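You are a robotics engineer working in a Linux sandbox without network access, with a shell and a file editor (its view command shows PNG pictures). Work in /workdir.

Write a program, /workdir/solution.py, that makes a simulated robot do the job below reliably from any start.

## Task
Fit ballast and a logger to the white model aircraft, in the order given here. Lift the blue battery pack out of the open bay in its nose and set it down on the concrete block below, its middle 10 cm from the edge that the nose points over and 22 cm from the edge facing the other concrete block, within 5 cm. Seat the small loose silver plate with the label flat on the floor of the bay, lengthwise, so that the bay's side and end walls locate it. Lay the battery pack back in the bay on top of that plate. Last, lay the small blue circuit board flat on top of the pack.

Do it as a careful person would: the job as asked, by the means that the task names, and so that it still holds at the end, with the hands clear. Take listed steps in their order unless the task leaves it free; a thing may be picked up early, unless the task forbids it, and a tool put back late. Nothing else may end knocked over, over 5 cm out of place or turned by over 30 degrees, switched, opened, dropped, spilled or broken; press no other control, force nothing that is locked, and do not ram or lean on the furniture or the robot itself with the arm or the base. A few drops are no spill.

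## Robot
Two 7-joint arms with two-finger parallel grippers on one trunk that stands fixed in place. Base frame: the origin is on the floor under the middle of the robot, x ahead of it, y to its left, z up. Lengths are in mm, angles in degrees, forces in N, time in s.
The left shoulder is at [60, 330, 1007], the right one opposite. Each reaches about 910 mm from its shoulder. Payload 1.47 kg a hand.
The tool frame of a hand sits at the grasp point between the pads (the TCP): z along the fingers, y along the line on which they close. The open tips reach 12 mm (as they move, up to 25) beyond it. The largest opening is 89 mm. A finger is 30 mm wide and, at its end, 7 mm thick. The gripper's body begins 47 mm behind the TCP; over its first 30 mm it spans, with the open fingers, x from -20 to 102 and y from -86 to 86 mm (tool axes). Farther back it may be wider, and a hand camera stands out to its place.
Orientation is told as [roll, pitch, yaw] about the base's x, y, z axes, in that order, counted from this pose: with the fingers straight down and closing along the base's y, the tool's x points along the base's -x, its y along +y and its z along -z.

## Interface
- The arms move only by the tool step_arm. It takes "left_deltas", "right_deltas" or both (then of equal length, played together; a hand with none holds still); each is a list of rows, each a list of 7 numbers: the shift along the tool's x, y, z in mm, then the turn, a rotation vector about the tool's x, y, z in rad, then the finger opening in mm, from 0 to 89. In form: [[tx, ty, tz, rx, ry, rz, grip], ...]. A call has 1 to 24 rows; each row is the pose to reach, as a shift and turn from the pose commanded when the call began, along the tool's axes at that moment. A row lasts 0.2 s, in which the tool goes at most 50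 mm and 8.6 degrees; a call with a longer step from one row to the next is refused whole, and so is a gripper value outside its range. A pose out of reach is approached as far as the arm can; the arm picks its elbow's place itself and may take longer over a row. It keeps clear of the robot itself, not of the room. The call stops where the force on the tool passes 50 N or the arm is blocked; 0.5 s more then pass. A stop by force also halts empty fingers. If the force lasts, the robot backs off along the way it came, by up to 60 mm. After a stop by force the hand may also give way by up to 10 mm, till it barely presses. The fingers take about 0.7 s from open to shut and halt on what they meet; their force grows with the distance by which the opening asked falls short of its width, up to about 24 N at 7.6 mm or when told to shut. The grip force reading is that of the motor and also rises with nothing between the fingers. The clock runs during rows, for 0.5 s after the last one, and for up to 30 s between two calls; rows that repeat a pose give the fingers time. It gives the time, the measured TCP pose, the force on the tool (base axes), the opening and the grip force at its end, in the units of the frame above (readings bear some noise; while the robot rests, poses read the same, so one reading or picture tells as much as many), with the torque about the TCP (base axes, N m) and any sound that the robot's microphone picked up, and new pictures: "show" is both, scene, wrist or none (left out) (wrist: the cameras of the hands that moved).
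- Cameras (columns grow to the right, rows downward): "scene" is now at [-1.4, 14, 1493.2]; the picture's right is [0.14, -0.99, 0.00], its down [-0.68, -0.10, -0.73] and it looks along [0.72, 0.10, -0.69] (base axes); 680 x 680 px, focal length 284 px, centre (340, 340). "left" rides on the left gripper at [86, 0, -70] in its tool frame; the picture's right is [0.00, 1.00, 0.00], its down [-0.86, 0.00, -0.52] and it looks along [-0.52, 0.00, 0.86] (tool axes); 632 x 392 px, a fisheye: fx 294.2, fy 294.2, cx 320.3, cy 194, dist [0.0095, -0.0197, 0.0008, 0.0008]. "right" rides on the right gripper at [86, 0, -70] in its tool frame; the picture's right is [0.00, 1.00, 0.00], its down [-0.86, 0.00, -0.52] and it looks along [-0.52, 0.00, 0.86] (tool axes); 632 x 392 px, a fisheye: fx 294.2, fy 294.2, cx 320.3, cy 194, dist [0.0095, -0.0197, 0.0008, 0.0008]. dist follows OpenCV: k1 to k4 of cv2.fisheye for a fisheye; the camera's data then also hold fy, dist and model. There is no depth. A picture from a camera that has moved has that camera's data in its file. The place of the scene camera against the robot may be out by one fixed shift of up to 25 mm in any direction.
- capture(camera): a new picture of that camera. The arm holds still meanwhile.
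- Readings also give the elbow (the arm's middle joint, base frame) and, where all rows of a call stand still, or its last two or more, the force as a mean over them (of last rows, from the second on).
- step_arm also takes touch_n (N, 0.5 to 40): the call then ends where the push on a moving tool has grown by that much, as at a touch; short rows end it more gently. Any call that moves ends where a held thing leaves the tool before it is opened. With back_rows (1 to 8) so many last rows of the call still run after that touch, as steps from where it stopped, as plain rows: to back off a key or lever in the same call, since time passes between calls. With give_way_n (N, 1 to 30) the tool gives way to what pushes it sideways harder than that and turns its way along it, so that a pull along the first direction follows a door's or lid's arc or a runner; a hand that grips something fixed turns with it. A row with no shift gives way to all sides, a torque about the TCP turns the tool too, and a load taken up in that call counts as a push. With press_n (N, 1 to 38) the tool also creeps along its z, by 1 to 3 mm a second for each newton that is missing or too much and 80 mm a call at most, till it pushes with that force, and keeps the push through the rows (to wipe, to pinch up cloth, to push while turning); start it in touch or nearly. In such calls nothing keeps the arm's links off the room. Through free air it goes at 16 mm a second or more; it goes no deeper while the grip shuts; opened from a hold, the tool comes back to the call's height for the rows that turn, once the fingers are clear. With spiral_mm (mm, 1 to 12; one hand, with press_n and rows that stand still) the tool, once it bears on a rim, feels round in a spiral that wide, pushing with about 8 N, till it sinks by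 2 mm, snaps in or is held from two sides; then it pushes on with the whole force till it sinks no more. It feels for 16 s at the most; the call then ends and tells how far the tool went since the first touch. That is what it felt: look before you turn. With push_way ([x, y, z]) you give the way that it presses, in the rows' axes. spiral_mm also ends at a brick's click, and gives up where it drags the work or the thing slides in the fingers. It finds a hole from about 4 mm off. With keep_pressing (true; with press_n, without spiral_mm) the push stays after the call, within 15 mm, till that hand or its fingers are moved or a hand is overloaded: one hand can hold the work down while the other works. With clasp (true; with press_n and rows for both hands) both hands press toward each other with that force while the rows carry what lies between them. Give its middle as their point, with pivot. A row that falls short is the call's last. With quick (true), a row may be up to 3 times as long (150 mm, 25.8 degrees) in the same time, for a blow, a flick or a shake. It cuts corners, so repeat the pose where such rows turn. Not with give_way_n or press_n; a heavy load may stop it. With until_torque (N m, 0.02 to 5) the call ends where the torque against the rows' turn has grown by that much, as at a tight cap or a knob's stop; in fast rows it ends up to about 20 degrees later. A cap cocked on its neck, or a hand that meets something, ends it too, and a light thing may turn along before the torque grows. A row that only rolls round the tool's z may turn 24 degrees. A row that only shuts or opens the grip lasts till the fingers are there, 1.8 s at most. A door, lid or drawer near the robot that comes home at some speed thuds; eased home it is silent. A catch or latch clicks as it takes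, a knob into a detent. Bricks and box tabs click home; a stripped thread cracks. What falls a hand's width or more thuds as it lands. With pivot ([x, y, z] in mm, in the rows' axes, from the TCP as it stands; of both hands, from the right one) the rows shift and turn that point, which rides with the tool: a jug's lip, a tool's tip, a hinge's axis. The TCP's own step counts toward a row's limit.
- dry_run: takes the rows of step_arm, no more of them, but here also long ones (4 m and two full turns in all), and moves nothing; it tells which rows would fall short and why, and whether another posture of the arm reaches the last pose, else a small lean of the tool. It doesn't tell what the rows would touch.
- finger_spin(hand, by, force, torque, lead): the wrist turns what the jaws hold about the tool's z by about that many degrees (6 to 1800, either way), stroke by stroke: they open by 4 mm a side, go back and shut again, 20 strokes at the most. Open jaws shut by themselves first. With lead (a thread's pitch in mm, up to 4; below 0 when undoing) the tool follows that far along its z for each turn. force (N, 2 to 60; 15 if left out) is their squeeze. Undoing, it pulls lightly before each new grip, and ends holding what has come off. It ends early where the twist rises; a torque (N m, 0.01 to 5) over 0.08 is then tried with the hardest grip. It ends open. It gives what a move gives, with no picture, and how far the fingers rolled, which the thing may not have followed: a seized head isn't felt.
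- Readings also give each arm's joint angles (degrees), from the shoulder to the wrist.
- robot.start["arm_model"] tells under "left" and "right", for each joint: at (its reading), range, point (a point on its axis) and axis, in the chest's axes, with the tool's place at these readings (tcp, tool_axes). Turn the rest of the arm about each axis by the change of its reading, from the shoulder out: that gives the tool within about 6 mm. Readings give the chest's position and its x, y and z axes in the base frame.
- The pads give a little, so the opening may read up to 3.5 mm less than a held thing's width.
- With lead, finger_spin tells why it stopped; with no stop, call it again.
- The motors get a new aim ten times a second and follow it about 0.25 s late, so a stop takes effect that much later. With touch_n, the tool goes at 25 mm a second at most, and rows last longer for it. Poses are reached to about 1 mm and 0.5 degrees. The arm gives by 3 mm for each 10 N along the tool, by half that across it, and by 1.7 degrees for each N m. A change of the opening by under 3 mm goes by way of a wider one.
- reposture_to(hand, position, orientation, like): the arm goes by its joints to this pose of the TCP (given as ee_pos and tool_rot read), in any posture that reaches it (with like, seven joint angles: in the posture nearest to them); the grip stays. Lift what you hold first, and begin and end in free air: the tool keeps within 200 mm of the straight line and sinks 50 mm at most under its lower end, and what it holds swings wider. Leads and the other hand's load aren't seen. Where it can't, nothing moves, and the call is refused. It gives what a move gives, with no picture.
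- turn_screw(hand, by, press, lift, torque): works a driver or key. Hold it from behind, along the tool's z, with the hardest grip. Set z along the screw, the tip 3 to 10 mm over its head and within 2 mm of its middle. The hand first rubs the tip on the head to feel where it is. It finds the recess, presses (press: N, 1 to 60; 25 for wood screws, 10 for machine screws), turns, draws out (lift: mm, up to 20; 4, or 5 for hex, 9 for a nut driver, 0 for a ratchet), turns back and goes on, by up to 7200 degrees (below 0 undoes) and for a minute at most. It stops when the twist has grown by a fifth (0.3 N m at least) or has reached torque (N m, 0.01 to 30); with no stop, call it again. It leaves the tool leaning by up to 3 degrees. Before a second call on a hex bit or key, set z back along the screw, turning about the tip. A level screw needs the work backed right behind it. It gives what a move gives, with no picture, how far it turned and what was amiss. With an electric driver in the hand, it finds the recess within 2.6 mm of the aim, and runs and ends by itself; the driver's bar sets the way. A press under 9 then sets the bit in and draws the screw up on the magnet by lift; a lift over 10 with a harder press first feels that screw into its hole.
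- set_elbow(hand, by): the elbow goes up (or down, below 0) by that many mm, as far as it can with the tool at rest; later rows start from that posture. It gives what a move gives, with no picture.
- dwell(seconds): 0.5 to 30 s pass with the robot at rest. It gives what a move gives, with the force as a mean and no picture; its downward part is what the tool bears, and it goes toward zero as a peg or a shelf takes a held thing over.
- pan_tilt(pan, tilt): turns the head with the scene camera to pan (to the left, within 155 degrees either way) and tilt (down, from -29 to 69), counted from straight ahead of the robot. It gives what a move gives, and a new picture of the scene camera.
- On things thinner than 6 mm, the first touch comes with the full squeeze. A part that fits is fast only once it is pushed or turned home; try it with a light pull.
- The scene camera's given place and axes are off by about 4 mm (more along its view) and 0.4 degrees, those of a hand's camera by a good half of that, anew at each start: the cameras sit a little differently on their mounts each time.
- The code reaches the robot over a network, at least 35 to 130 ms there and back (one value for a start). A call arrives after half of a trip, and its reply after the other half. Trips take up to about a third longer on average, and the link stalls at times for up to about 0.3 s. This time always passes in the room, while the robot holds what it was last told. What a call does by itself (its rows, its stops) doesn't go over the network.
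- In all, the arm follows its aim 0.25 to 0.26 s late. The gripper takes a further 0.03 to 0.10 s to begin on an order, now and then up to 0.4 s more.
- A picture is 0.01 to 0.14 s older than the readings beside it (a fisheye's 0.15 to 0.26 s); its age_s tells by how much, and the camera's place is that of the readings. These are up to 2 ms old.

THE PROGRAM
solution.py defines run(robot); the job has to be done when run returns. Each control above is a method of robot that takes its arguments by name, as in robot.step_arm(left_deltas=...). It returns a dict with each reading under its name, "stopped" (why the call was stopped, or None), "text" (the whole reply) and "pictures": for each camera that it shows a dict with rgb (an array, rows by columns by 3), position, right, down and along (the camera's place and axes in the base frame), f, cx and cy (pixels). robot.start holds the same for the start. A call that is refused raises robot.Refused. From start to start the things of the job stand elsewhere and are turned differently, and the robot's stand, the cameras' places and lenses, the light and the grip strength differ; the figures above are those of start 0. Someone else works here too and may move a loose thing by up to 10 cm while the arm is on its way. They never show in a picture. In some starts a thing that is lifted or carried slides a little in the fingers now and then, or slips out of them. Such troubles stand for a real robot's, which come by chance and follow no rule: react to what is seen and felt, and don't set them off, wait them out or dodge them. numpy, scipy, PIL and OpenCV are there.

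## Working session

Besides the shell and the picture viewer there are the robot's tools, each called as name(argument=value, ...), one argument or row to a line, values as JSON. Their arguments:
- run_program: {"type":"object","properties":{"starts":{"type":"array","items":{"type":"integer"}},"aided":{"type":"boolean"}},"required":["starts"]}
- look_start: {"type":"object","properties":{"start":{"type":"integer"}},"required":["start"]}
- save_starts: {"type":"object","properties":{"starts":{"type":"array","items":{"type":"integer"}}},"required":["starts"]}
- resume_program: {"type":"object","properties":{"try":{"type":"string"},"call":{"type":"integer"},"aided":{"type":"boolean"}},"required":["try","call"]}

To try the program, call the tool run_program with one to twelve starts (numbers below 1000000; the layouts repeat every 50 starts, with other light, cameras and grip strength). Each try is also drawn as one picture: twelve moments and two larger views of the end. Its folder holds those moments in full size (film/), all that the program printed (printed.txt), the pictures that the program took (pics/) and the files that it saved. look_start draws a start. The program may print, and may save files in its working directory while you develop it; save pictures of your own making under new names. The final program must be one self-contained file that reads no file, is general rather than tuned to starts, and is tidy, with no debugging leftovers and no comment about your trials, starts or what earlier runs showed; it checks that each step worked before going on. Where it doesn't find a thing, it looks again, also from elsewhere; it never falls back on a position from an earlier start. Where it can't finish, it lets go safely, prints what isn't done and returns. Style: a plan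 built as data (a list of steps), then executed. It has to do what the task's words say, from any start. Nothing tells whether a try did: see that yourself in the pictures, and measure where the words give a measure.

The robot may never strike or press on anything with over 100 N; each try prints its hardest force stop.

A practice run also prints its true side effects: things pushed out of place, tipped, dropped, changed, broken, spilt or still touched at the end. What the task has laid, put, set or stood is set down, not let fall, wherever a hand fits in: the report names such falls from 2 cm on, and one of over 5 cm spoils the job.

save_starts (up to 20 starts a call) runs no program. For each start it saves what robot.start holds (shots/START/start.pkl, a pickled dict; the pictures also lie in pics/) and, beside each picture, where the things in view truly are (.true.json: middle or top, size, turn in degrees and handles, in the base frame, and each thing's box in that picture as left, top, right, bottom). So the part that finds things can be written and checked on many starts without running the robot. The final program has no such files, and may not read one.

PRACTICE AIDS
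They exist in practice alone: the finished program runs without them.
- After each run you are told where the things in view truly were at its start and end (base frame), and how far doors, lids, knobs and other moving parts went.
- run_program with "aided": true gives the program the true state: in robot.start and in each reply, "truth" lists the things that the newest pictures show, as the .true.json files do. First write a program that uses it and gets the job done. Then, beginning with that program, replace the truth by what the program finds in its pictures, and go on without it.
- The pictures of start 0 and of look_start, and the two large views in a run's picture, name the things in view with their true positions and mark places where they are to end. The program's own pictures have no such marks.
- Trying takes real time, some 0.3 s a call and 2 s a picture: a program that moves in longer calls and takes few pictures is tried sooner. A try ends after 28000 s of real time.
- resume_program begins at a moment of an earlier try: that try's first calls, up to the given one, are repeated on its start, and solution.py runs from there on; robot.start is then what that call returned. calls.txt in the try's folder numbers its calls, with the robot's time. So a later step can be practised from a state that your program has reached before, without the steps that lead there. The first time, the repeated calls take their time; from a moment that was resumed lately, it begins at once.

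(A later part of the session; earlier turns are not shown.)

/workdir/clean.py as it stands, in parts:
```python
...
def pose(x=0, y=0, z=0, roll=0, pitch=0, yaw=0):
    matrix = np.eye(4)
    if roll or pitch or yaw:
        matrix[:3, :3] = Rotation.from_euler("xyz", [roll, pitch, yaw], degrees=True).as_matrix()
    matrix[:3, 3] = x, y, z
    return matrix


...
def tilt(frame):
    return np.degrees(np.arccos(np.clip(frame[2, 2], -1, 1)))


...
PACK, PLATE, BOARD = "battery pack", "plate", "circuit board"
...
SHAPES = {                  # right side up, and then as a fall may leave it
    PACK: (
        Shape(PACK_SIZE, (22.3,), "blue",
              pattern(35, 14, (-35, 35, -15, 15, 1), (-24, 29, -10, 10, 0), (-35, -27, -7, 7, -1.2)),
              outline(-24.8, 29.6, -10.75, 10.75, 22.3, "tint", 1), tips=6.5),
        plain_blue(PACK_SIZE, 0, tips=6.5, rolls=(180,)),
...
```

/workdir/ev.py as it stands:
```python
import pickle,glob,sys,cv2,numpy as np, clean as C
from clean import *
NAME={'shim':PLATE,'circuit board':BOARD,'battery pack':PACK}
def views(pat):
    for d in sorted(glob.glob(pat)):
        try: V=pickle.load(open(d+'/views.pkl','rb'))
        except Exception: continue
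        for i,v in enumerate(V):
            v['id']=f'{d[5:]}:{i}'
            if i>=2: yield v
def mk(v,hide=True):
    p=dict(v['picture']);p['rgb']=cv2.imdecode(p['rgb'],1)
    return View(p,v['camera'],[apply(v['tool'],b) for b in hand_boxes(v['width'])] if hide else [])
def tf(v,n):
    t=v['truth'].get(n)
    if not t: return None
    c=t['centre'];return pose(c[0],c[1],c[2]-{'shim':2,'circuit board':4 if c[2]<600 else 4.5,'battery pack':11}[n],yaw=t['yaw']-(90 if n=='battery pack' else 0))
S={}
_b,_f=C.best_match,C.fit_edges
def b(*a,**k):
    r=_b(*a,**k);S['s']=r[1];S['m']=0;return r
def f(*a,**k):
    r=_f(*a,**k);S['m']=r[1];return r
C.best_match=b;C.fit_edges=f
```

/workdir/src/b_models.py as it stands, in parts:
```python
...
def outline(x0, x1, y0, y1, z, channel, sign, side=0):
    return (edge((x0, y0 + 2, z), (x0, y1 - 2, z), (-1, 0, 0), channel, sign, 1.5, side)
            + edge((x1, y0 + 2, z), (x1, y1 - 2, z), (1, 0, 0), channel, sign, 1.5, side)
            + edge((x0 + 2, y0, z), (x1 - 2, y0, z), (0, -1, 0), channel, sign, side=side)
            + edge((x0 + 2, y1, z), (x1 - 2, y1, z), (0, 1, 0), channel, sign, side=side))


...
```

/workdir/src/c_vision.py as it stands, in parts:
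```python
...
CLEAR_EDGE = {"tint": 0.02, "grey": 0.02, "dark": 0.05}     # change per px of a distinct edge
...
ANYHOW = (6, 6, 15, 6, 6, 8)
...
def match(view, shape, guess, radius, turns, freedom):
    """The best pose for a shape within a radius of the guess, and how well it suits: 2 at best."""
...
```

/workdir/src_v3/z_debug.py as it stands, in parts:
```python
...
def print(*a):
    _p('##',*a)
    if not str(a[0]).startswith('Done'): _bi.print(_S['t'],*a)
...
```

```bash
cd /workdir; for c in "batt 1" "batt 2" "shim 1" "circ 1"; do grep false v/q.txt | grep "$c" | grep -v UP | sort -k6 -r | head -3; grep false v/q.txt | grep "$c" | grep -v UP | grep -v "'${c:0:4}'" | sort -k6 -r | head -3;  grep false v/q.txt | grep "$c" | grep UP | sort -k6 -r | head -2; echo; done
cat > ev5.py <<'EOF'
from ev import *
from dataclasses import replace
C.CLEAR_EDGE['blue']=0.03
Vs=[v for v in list(views('runs/010_start13'))+list(views('runs/011_start1')) if v['truth'].get('battery pack',{}).get('tilt',0)>45 and v['tool'][2,3]<900]
for ch,ins,zi in (('tint',0,1),('tint',1,1),('blue',0,1),('blue',0.5,1.5)):
    print(ch,ins,zi)
    for v in Vs:
        vw=mk(v); t=v['truth']['battery pack']; g=pose(*t['centre'][:2],549.5); o=''
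        for sh in SHAPES[PACK][1:]:
            x,y,top=sh.size[0]/2-ins,sh.size[1]/2-ins,sh.size[2]
            s2=replace(sh,edges=outline(-x,x,-y,y,top-zi,ch,-1,-1)+outline(-x,x,-y,y,zi,ch,-1,1))
            f,q=match(vw,s2,g,15,range(0,180,6),ANYHOW); o+=f" | {q:.2f} {S['s']:.2f} {np.round((f@pose(z=top/2))[:3,3]-t['centre'],1)} {tilt(f):.0f}"
        print('  ',v['id'],o)
EOF
python3 ev5.py
```

```text
010_start13:22 739 batt 1 false 0.55 0.55 ['circ']  0
010_start13:16 739 batt 1 false 0.55 0.55 ['circ']  0
010_start13:13 740 batt 1 false 0.55 0.55 ['circ']  0
010_start13:22 739 batt 1 false 0.55 0.55 ['circ']  0
010_start13:16 739 batt 1 false 0.55 0.55 ['circ']  0
010_start13:13 740 batt 1 false 0.55 0.55 ['circ']  0
010_start14:25 UP batt 1 false 0.55 0.55 ['shim', 'circ', 'batt'] [0.4 4.1 4.7] 0
011_start22:30 UP batt 1 false 0.41 0.41 ['shim', 'circ', 'batt'] [-3.3 -5.2  4.7] 0

010_start26:28 612 batt 2 false 0.66 0.58 []  0
010_start26:16 612 batt 2 false 0.66 0.57 []  1
010_start26:22 612 batt 2 false 0.64 0.57 []  1
010_start26:28 612 batt 2 false 0.66 0.58 []  0
010_start26:16 612 batt 2 false 0.66 0.57 []  1
010_start26:22 612 batt 2 false 0.64 0.57 []  1
010_start14:25 UP batt 2 false 0.51 0.51 ['shim', 'circ', 'batt'] [2.2 0.9 8.7] 0
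011_start22:30 UP batt 2 false 0.44 0.44 ['shim', 'circ', 'batt'] [-8.5 -6.1  8.7] 0

010_start23:10 612 shim 1 false 1.68 0.91 []  4
011_start1:11 625 shim 1 false 1.68 0.88 []  4
011_start16:15 614 shim 1 false 1.66 0.90 []  3
010_start23:10 612 shim 1 false 1.68 0.91 []  4
011_start1:11 625 shim 1 false 1.68 0.88 []  4
011_start16:15 614 shim 1 false 1.66 0.90 []  3
010_start18:8 UP shim 1 false 1.87 0.98 []  10
010_start13:7 UP shim 1 false 1.86 0.98 []  14

011_start2:17 741 circ 1 false 1.74 0.74 ['circ'] [ 0.9 -0.5 -5.6] 2
011_start2:8 740 circ 1 false 1.73 0.74 ['circ'] [ 0.6 -0.6 -4.7] 3
010_start18:17 735 circ 1 false 1.73 0.73 ['circ'] [-0.4  0.2 -6.1] 3
010_start13:25 661 circ 1 false 1.44 0.76 ['batt']  2
010_start13:27 639 circ 1 false 1.40 0.68 ['batt']  8
010_start13:26 630 circ 1 false 1.39 0.73 ['batt']  6
011_start30:24 UP circ 1 false 0.47 0.47 ['shim', 'circ', 'batt'] [ -5.2   1.1 -17.8] 0
011_start22:33 UP circ 1 false 0.47 0.47 ['shim', 'circ', 'batt'] [ -4.7   0.4 -17.8] 0

tint 0 1
   010_start13:24  | 1.93 0.93 [  3.5  -0.  -10.5] 2 | 1.76 0.76 [ 2.3  0.7 -9.1] 19
   010_start13:25  | 1.89 0.89 [ 1.   1.4 -4. ] 6 | 1.88 0.90 [ 1.8  2.5 -6.9] 18
   010_start13:26  | 1.30 0.76 [-4.5  1.9 -6.4] 1 | 1.29 0.71 [-5.3 11.3 12.1] 3
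   010_start13:27  | 1.89 0.90 [ 0.9  0.5 -3. ] 3 | 1.88 0.88 [ 2.6  2.6 -7.4] 7
   010_start13:28  | 1.92 0.92 [  5.4  -1.1 -14.8] 4 | 1.54 0.74 [-6.5  5.1 13.1] 12
   011_start1:9  | 1.81 0.87 [  0.5  10.3 -21.5] 3 | 1.32 0.73 [ 1.8 -1.  13.6] 4
   011_start1:10  | 1.61 0.78 [ -1.    9.9 -11.2] 4 | 1.47 0.76 [2.7 0.5 1.7] 2
   011_start1:11  | 1.86 0.87 [-0.  -0.2 -3. ] 3 | 1.87 0.87 [-2.5  1.3 -7.1] 5
   011_start1:12  | -0.00 -0.00 [  0.  -15.   -0.5] 0 | -0.00 -0.00 [  0.  -15.    3.5] 0
   011_start1:13  | 1.92 0.92 [  2.5   1.9 -11.8] 11 | 1.21 0.71 [ 1.9 -4.9  1.9] 1
tint 1 1
   010_start13:24  | 1.93 0.93 [ 1.5  0.5 -2.5] 2 | 1.40 0.76 [ 0.5 -2.9 -9.4] 2
   010_start13:25  | 1.89 0.89 [-0.4 -0.   1.2] 0 | 1.85 0.90 [ 0.2  0.7 -1. ] 21
   010_start13:26  | 1.30 0.76 [-5.   5.7  1.5] 1 | 1.30 0.71 [-8.8  6.1  2.4] 2
   010_start13:27  | 1.85 0.90 [0.6 1.  2. ] 11 | 1.88 0.88 [ 1.2  1.9 -2.1] 10
   010_start13:28  | 1.91 0.92 [ 2.3  0.3 -4.5] 4 | 1.38 0.74 [  6.9   2.3 -15.1] 5
   011_start1:9  | 1.82 0.87 [  0.4   7.3 -14. ] 1 | 1.09 0.73 [ 2.5 -1.5  3.3] 1
   011_start1:10  | 1.63 0.78 [-0.   1.  -2.1] 0 | 1.53 0.76 [ 3.1 -4.1  6.4] 6
   011_start1:11  | 1.81 0.87 [-0.4 -0.1  1.6] 13 | 1.87 0.87 [-1.5  0.6 -2.4] 8
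   011_start1:12  | -0.00 -0.00 [  0.  -15.   -0.5] 0 | -0.00 -0.00 [  0.  -15.    3.5] 0
   011_start1:13  | 1.92 0.92 [-0.8 -3.2 12.7] 17 | 1.36 0.71 [  6.1  -0.6 -10.7] 7
blue 0 1
   010_start13:24  | 1.93 0.93 [ 2.9  0.  -7.7] 3 | 1.51 0.76 [-0.8  0.9 -0.4] 17
   010_start13:25  | 1.87 0.89 [ 1.   1.4 -3.6] 6 | 1.87 0.90 [ 1.8  2.4 -6.6] 17
   010_start13:26  | 1.30 0.76 [-4.1  2.4 -4.6] 3 | 1.29 0.71 [-5.2 11.6 13.1] 3
   010_start13:27  | 1.89 0.90 [ 0.5  0.4 -1.8] 3 | 1.88 0.88 [ 2.1  2.3 -6.4] 10
   010_start13:28  | 1.92 0.92 [  4.7  -0.8 -12.9] 5 | 1.07 0.74 [-4.7  4.8  9. ] 7
   011_start1:9  | 1.82 0.87 [  0.4   6.  -13.5] 0 | 1.44 0.73 [ 2.9 -3.8 23.3] 6
   011_start1:10  | 1.63 0.78 [ -1.2  11.7 -12.7] 5 | 1.49 0.76 [2.5 2.3 0.2] 2
   011_start1:11  | 1.57 0.87 [ 1.  -0.9 -1.8] 7 | 1.87 0.87 [-2.   1.  -6.4] 7
   011_start1:12  | -0.00 -0.00 [  0.  -15.   -0.5] 0 | -0.00 -0.00 [  0.  -15.    3.5] 0
   011_start1:13  | 1.82 0.92 [-1.  -3.2 10.4] 16 | 1.36 0.71 [  5.5  -0.5 -12.4] 7
blue 0.5 1.5
   010_start13:24  | 1.93 0.93 [ 1.6  0.4 -2.8] 4 | 1.26 0.76 [ 2.3  2.4 -5.1] 10
   010_start13:25  | 1.89 0.89 [ 0.2  0.5 -0.4] 2 | 1.81 0.90 [ 0.6  0.9 -1.5] 22
   010_start13:26  | 1.31 0.76 [-4.4  4.5 -0.2] 1 | 1.31 0.71 [-4.5 13.2 18. ] 4
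   010_start13:27  | 1.86 0.90 [0.6 0.9 1.3] 10 | 1.88 0.88 [ 1.3  1.9 -3.1] 13
   010_start13:28  | 1.91 0.92 [ 2.8  0.1 -6.7] 5 | 1.18 0.74 [ 1.5  1.5 -4.4] 14
   011_start1:9  | 1.82 0.87 [ 0.3  4.  -8.6] 4 | 1.23 0.73 [ 4.4 -1.4  7.8] 2
   011_start1:10  | 1.64 0.78 [-0.4  4.7 -5.4] 2 | 1.50 0.76 [ 3.  -2.3  5.1] 5
   011_start1:11  | 1.80 0.87 [ 0.7 -0.7  0.4] 1 | 1.87 0.87 [-1.4  0.6 -3.6] 10
   011_start1:12  | -0.00 -0.00 [  0.  -15.   -0.5] 0 | -0.00 -0.00 [  0.  -15.    3.5] 0
   011_start1:13  | 1.83 0.92 [-2.6 -5.6 22.4] 19 | 1.36 0.71 [ 5.6 -1.2 -9.3] 6
```

```bash
cd /workdir; cat runs/009*/log.txt runs/01[01]*/log.txt | grep -E " find (locate|hover|survey|check)" | grep -v " None s" | sed -E 's/.* find ([a-z_]+)[0-9]* v [0-9]+ ([a-z ]+) \[.*\] s ([0-9.]+) m ([0-9.]+).*/\1 \2 \3 \4/; s/battery |circuit //' | awk '{print $1,$2,$3+$4,$3,$4}' | sort -k1,2 -k3,3n | awk '{k=$1" "$2; if(c[k]++<4) s[k]=s[k]" | "$3" ("$4")"} END{for(k in c) print k,c[k],s[k]}' | sort
```

```text
check_hold board 23  | 1.4 (0.82) | 1.5 (0.65) | 1.53 (0.7) | 1.55 (0.57)
check_hold pack 56  | 1.52 (0.7) | 1.66 (0.66) | 1.72 (0.72) | 1.74 (0.84)
check_hold plate 58  | 1.34 (0.74) | 1.41 (0.72) | 1.51 (0.74) | 1.55 (0.68)
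hover board 32  | 1.49 (0.78) | 1.68 (0.68) | 1.76 (0.76) | 1.77 (0.77)
hover pack 79  | 1.6 (0.83) | 1.64 (0.72) | 1.65 (0.73) | 1.65 (0.73)
hover plate 97  | 1.33 (0.73) | 1.37 (0.76) | 1.55 (0.87) | 1.57 (0.9)
locate board 270  | 1.43 (0.76) | 1.43 (0.76) | 1.44 (0.56) | 1.44 (0.56)
locate pack 346  | 1.34 (0.68) | 1.34 (0.69) | 1.35 (0.7) | 1.35 (0.7)
locate plate 224  | 1.54 (0.91) | 1.57 (0.84) | 1.58 (0.69) | 1.62 (0.91)
survey_block plate 36  | 1.67 (0.94) | 1.72 (0.97) | 1.75 (0.95) | 1.75 (0.95)
```

```bash
cd /workdir; grep -E " find (locate|hover)" runs/009*/log.txt runs/01[01]*/log.txt | grep -v " None s" | awk '{for(i=1;i<=NF;i++){if($i=="s")s=$(i+1); if($i=="m")m=$(i+1)}; if(s+m<1.52) print}' | sed -E 's/runs.//; s/.log.txt//; s/, /,/g' | awk '{k=$1$7; if(c[k]++<2) print}' | cut -c1-200
```

```text
009_start10:  90.9 find locate15 v 12 battery pack [653.9,33.0,560.7,0.0,-0.0,130.9] s 0.72 m 0.68 true [655.0,32.0,561.0] -139.0 0 ERR [-1.1  1.  -0.3]
009_start12:  84.2 find locate15 v 12 battery pack [690.2,69.7,558.7,0.0,-0.0,145.3] s 0.7 m 0.66 true [690.0,68.0,561.0] -125.0 0 ERR [ 0.2  1.7 -2.3]
009_start15: 112.4 find locate15 v 14 battery pack [623.6,-6.9,555.8,0.1,-0.0,130.3] s 0.7 m 0.65 true [622.0,-9.0,561.0] -140.0 0 ERR [ 1.6  2.1 -5.2]
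009_start20:  84.9 find locate15 v 12 battery pack [655.0,35.0,557.1,0.1,-0.0,130.7] s 0.7 m 0.68 true [655.0,33.0,561.0] -139.0 0 ERR [ 0.   2.  -3.9]
009_start25:  88.7 find locate15 v 12 battery pack [655.2,35.0,560.7,0.0,-0.0,130.9] s 0.72 m 0.68 true [655.0,34.0,561.0] -139.0 0 ERR [ 0.2  1.  -0.3]
009_start25: 192.2 find locate15 v 23 circuit board [661.8,77.2,1025.0,-0.0,-0.0,145.5] s 0.78 m 0.73 true [662.0,77.0,1025.0] -34.0 0 ERR [-0.2  0.2  0. ]
009_start3:  92.9 find locate15 v 12 battery pack [586.4,32.4,557.7,0.0,-0.0,131.0] s 0.7 m 0.68 true [586.0,31.0,561.0] -139.0 0 ERR [ 0.4  1.4 -3.3]
009_start4:  88.7 find locate15 v 12 battery pack [617.8,65.8,556.8,0.1,-0.0,130.5] s 0.7 m 0.68 true [617.0,64.0,561.0] -139.0 0 ERR [ 0.8  1.8 -4.2]
009_start5: 106.5 find locate15 v 14 battery pack [618.2,70.6,557.7,0.0,-0.0,130.5] s 0.69 m 0.68 true [618.0,69.0,561.0] -139.0 0 ERR [ 0.2  1.6 -3.3]
009_start7:  80.0 find locate15 v 11 battery pack [583.0,35.1,559.0,0.0,-0.0,131.3] s 0.71 m 0.71 true [584.0,34.0,561.0] -139.0 0 ERR [-1.   1.1 -2. ]
009_start7:  84.7 find locate15 v 12 battery pack [583.3,35.2,559.1,0.0,-0.0,131.3] s 0.71 m 0.69 true [584.0,34.0,561.0] -139.0 0 ERR [-0.7  1.2 -1.9]
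009_start8:  87.8 find locate15 v 12 battery pack [620.0,69.4,559.4,0.0,-0.0,130.5] s 0.7 m 0.68 true [620.0,68.0,561.0] -139.0 0 ERR [ 0.   1.4 -1.6]
009_start9:  87.6 find locate15 v 12 battery pack [619.8,65.7,557.9,0.0,-0.0,130.7] s 0.7 m 0.66 true [620.0,64.0,561.0] -139.0 0 ERR [-0.2  1.7 -3.1]
009_start9: 189.1 find locate15 v 23 circuit board [623.8,111.7,1022.7,0.0,0.0,145.5] s 0.76 m 0.73 true [625.0,111.0,1025.0] -35.0 0 ERR [-1.2  0.7 -2.3]
010_start11:  86.8 find locate15 v 12 battery pack [583.2,33.7,560.4,0.0,0.0,130.8] s 0.74 m 0.69 true [584.0,33.0,561.0] -139.0 0 ERR [-0.8  0.7 -0.6]
010_start13: 118.0 find locate15 v 16 battery pack [639.9,122.2,558.5,0.0,-0.0,130.9] s 0.71 m 0.68 true [640.0,121.0,561.0] -139.0 0 ERR [-0.1  1.2 -2.5]
010_start14:  88.0 find locate15 v 12 battery pack [659.8,32.7,557.0,0.0,-0.0,130.8] s 0.72 m 0.65 true [659.0,31.0,561.0] -139.0 0 ERR [ 0.8  1.7 -4. ]
010_start17: 126.5 find locate15 v 16 battery pack [620.0,69.0,555.1,-0.0,0.0,-35.0] s 0.68 m 0.68 true [617.0,68.0,561.0] 55.0 0 ERR [ 3.   1.  -5.9]
010_start17: 179.8 find locate15 v 21 battery pack [619.4,68.4,556.7,-0.1,-0.0,-34.8] s 0.69 m 0.65 true [617.0,68.0,561.0] 55.0 0 ERR [ 2.4  0.4 -4.3]
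010_start19: 102.6 find locate15 v 14 battery pack [582.4,104.0,559.7,0.0,-0.0,130.3] s 0.71 m 0.69 true [583.0,103.0,561.0] -140.0 0 ERR [-0.6  1.  -1.3]
010_start19: 133.8 find hover15 v 17 plate [536.0,14.8,557.2,0.0,0.1,101.0] s 0.76 m 0.61 true [537.0,11.0,558.0] 101.0 13 ERR [-1.   3.8 -0.8]
010_start19: 136.4 find hover15 v 18 plate [535.8,14.6,558.0,0.1,0.1,101.9] s 0.73 m 0.6 true [537.0,11.0,558.0] 101.0 13 ERR [-1.2  3.6  0. ]
010_start19: 160.4 find locate15 v 20 battery pack [583.2,103.5,559.6,0.0,-0.0,130.5] s 0.71 m 0.68 true [584.0,103.0,561.0] -140.0 0 ERR [-0.8  0.5 -1.4]
010_start21:  86.9 find locate15 v 12 battery pack [618.6,70.0,560.1,0.0,-0.0,130.7] s 0.72 m 0.69 true [618.0,69.0,561.0] -139.0 0 ERR [ 0.6  1.  -0.9]
010_start21: 136.3 find locate15 v 17 battery pack [618.5,69.6,559.6,0.0,-0.0,130.8] s 0.73 m 0.73 true [618.0,69.0,561.0] -139.0 0 ERR [ 0.5  0.6 -1.4]
010_start21: 255.9 find locate15 v 30 circuit board [624.8,109.7,1022.8,0.0,-0.1,146.0] s 0.77 m 0.71 true [625.0,110.0,1025.0] -34.0 0 ERR [-0.2 -0.3 -2.2]
010_start23: 143.1 find locate15 v 18 battery pack [588.2,32.2,558.1,-0.0,0.0,-49.7] s 0.68 m 0.66 true [586.0,32.0,561.0] 40.0 0 ERR [ 2.2  0.2 -2.9]
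010_start27: 118.0 find locate15 v 16 battery pack [584.4,100.4,557.7,0.0,-0.0,130.8] s 0.71 m 0.65 true [584.0,100.0,561.0] -139.0 0 ERR [ 0.4  0.4 -3.3]
010_start27: 140.3 find locate15 v 18 circuit board [566.6,10.1,554.1,-0.0,-0.0,-52.8] s 0.57 m 0.9 true [566.0,11.0,554.0] 127.0 0 ERR [ 0.6 -0.9  0.1]
010_start27: 144.8 find locate15 v 19 circuit board [566.2,10.0,554.5,-0.0,-0.0,-52.8] s 0.56 m 0.88 true [566.0,11.0,554.0] 127.0 0 ERR [ 0.2 -1.   0.5]
010_start28:  89.3 find locate15 v 12 battery pack [621.6,68.1,558.4,0.0,-0.0,130.6] s 0.7 m 0.65 true [622.0,67.0,561.0] -139.0 0 ERR [-0.4  1.1 -2.6]
010_start29:  90.1 find locate15 v 12 battery pack [620.7,65.5,556.0,0.0,0.0,130.6] s 0.71 m 0.68 true [620.0,64.0,561.0] -139.0 0 ERR [ 0.7  1.5 -5. ]
011_start0:  85.0 find locate15 v 12 battery pack [585.9,29.1,556.8,2.4,-0.5,131.1] s 0.72 m 0.69 true [585.0,28.0,561.0] -139.0 0 ERR [ 0.9  1.1 -4.2]
011_start16:  99.8 find locate15 v 14 battery pack [545.3,66.1,559.1,1.8,-0.6,131.1] s 0.72 m 0.69 true [546.0,65.0,561.0] -139.0 0 ERR [-0.7  1.1 -1.9]
011_start2:  86.2 find locate15 v 12 battery pack [586.8,98.6,554.0,4.0,-0.6,131.2] s 0.7 m 0.68 true [585.0,96.0,561.0] -139.0 0 ERR [ 1.8  2.6 -7. ]
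011_start22: 108.3 find locate15 v 14 battery pack [617.8,69.3,556.7,2.5,-0.7,131.4] s 0.71 m 0.68 true [617.0,68.0,561.0] -139.0 0 ERR [ 0.8  1.3 -4.3]
011_start22: 236.7 find locate70 v 30 circuit board [631.2,114.6,1023.4,2.2,0.3,152.7] s 0.68 m 0.77 true [631.0,114.0,1025.0] -27.0 0 ERR [ 0.2  0.6 -1.6]
011_start22: 239.3 find hover15 v 31 circuit board [632.4,113.8,1026.6,-0.1,-0.1,151.4] s 0.78 m 0.71 true [631.0,114.0,1025.0] -27.0 0 ERR [ 1.4 -0.2  1.6]
011_start24: 104.2 find locate15 v 14 battery pack [546.9,67.9,557.6,2.6,-1.0,130.8] s 0.71 m 0.65 true [547.0,66.0,561.0] -140.0 0 ERR [-0.1  1.9 -3.4]
011_start30:  89.3 find locate15 v 12 battery pack [576.6,34.2,560.2,1.4,-0.8,131.0] s 0.72 m 0.66 true [578.0,33.0,561.0] -139.0 0 ERR [-1.4  1.2 -0.8]
011_start30: 197.6 find locate15 v 24 circuit board [591.8,74.6,1026.8,0.0,-0.0,146.5] s 0.76 m 0.67 true [592.0,74.0,1025.0] -34.0 0 ERR [-0.2  0.6  1.8]
011_start31:  88.2 find locate15 v 12 battery pack [617.7,67.4,557.8,2.4,-0.3,130.8] s 0.71 m 0.65 true [618.0,66.0,561.0] -139.0 0 ERR [-0.3  1.4 -3.2]
011_start32:  87.7 find locate15 v 12 battery pack [627.1,135.7,555.7,3.5,-0.8,131.1] s 0.71 m 0.65 true [625.0,134.0,561.0] -139.0 0 ERR [ 2.1  1.7 -5.3]
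011_start6: 118.0 find locate15 v 16 battery pack [544.2,68.1,560.2,1.2,-0.5,130.9] s 0.72 m 0.69 true [545.0,67.0,561.0] -139.0 0 ERR [-0.8  1.1 -0.8]
011_start6: 234.3 find locate15 v 28 circuit board [557.3,109.2,1029.3,0.0,0.0,146.1] s 0.76 m 0.67 true [556.0,109.0,1025.0] -34.0 0 ERR [1.3 0.2 4.3]
011_start7: 121.3 find locate15 v 16 battery pack [580.5,32.6,558.9,1.3,-1.0,131.2] s 0.72 m 0.68 true [581.0,32.0,561.0] -139.0 0 ERR [-0.5  0.6 -2.1]
```

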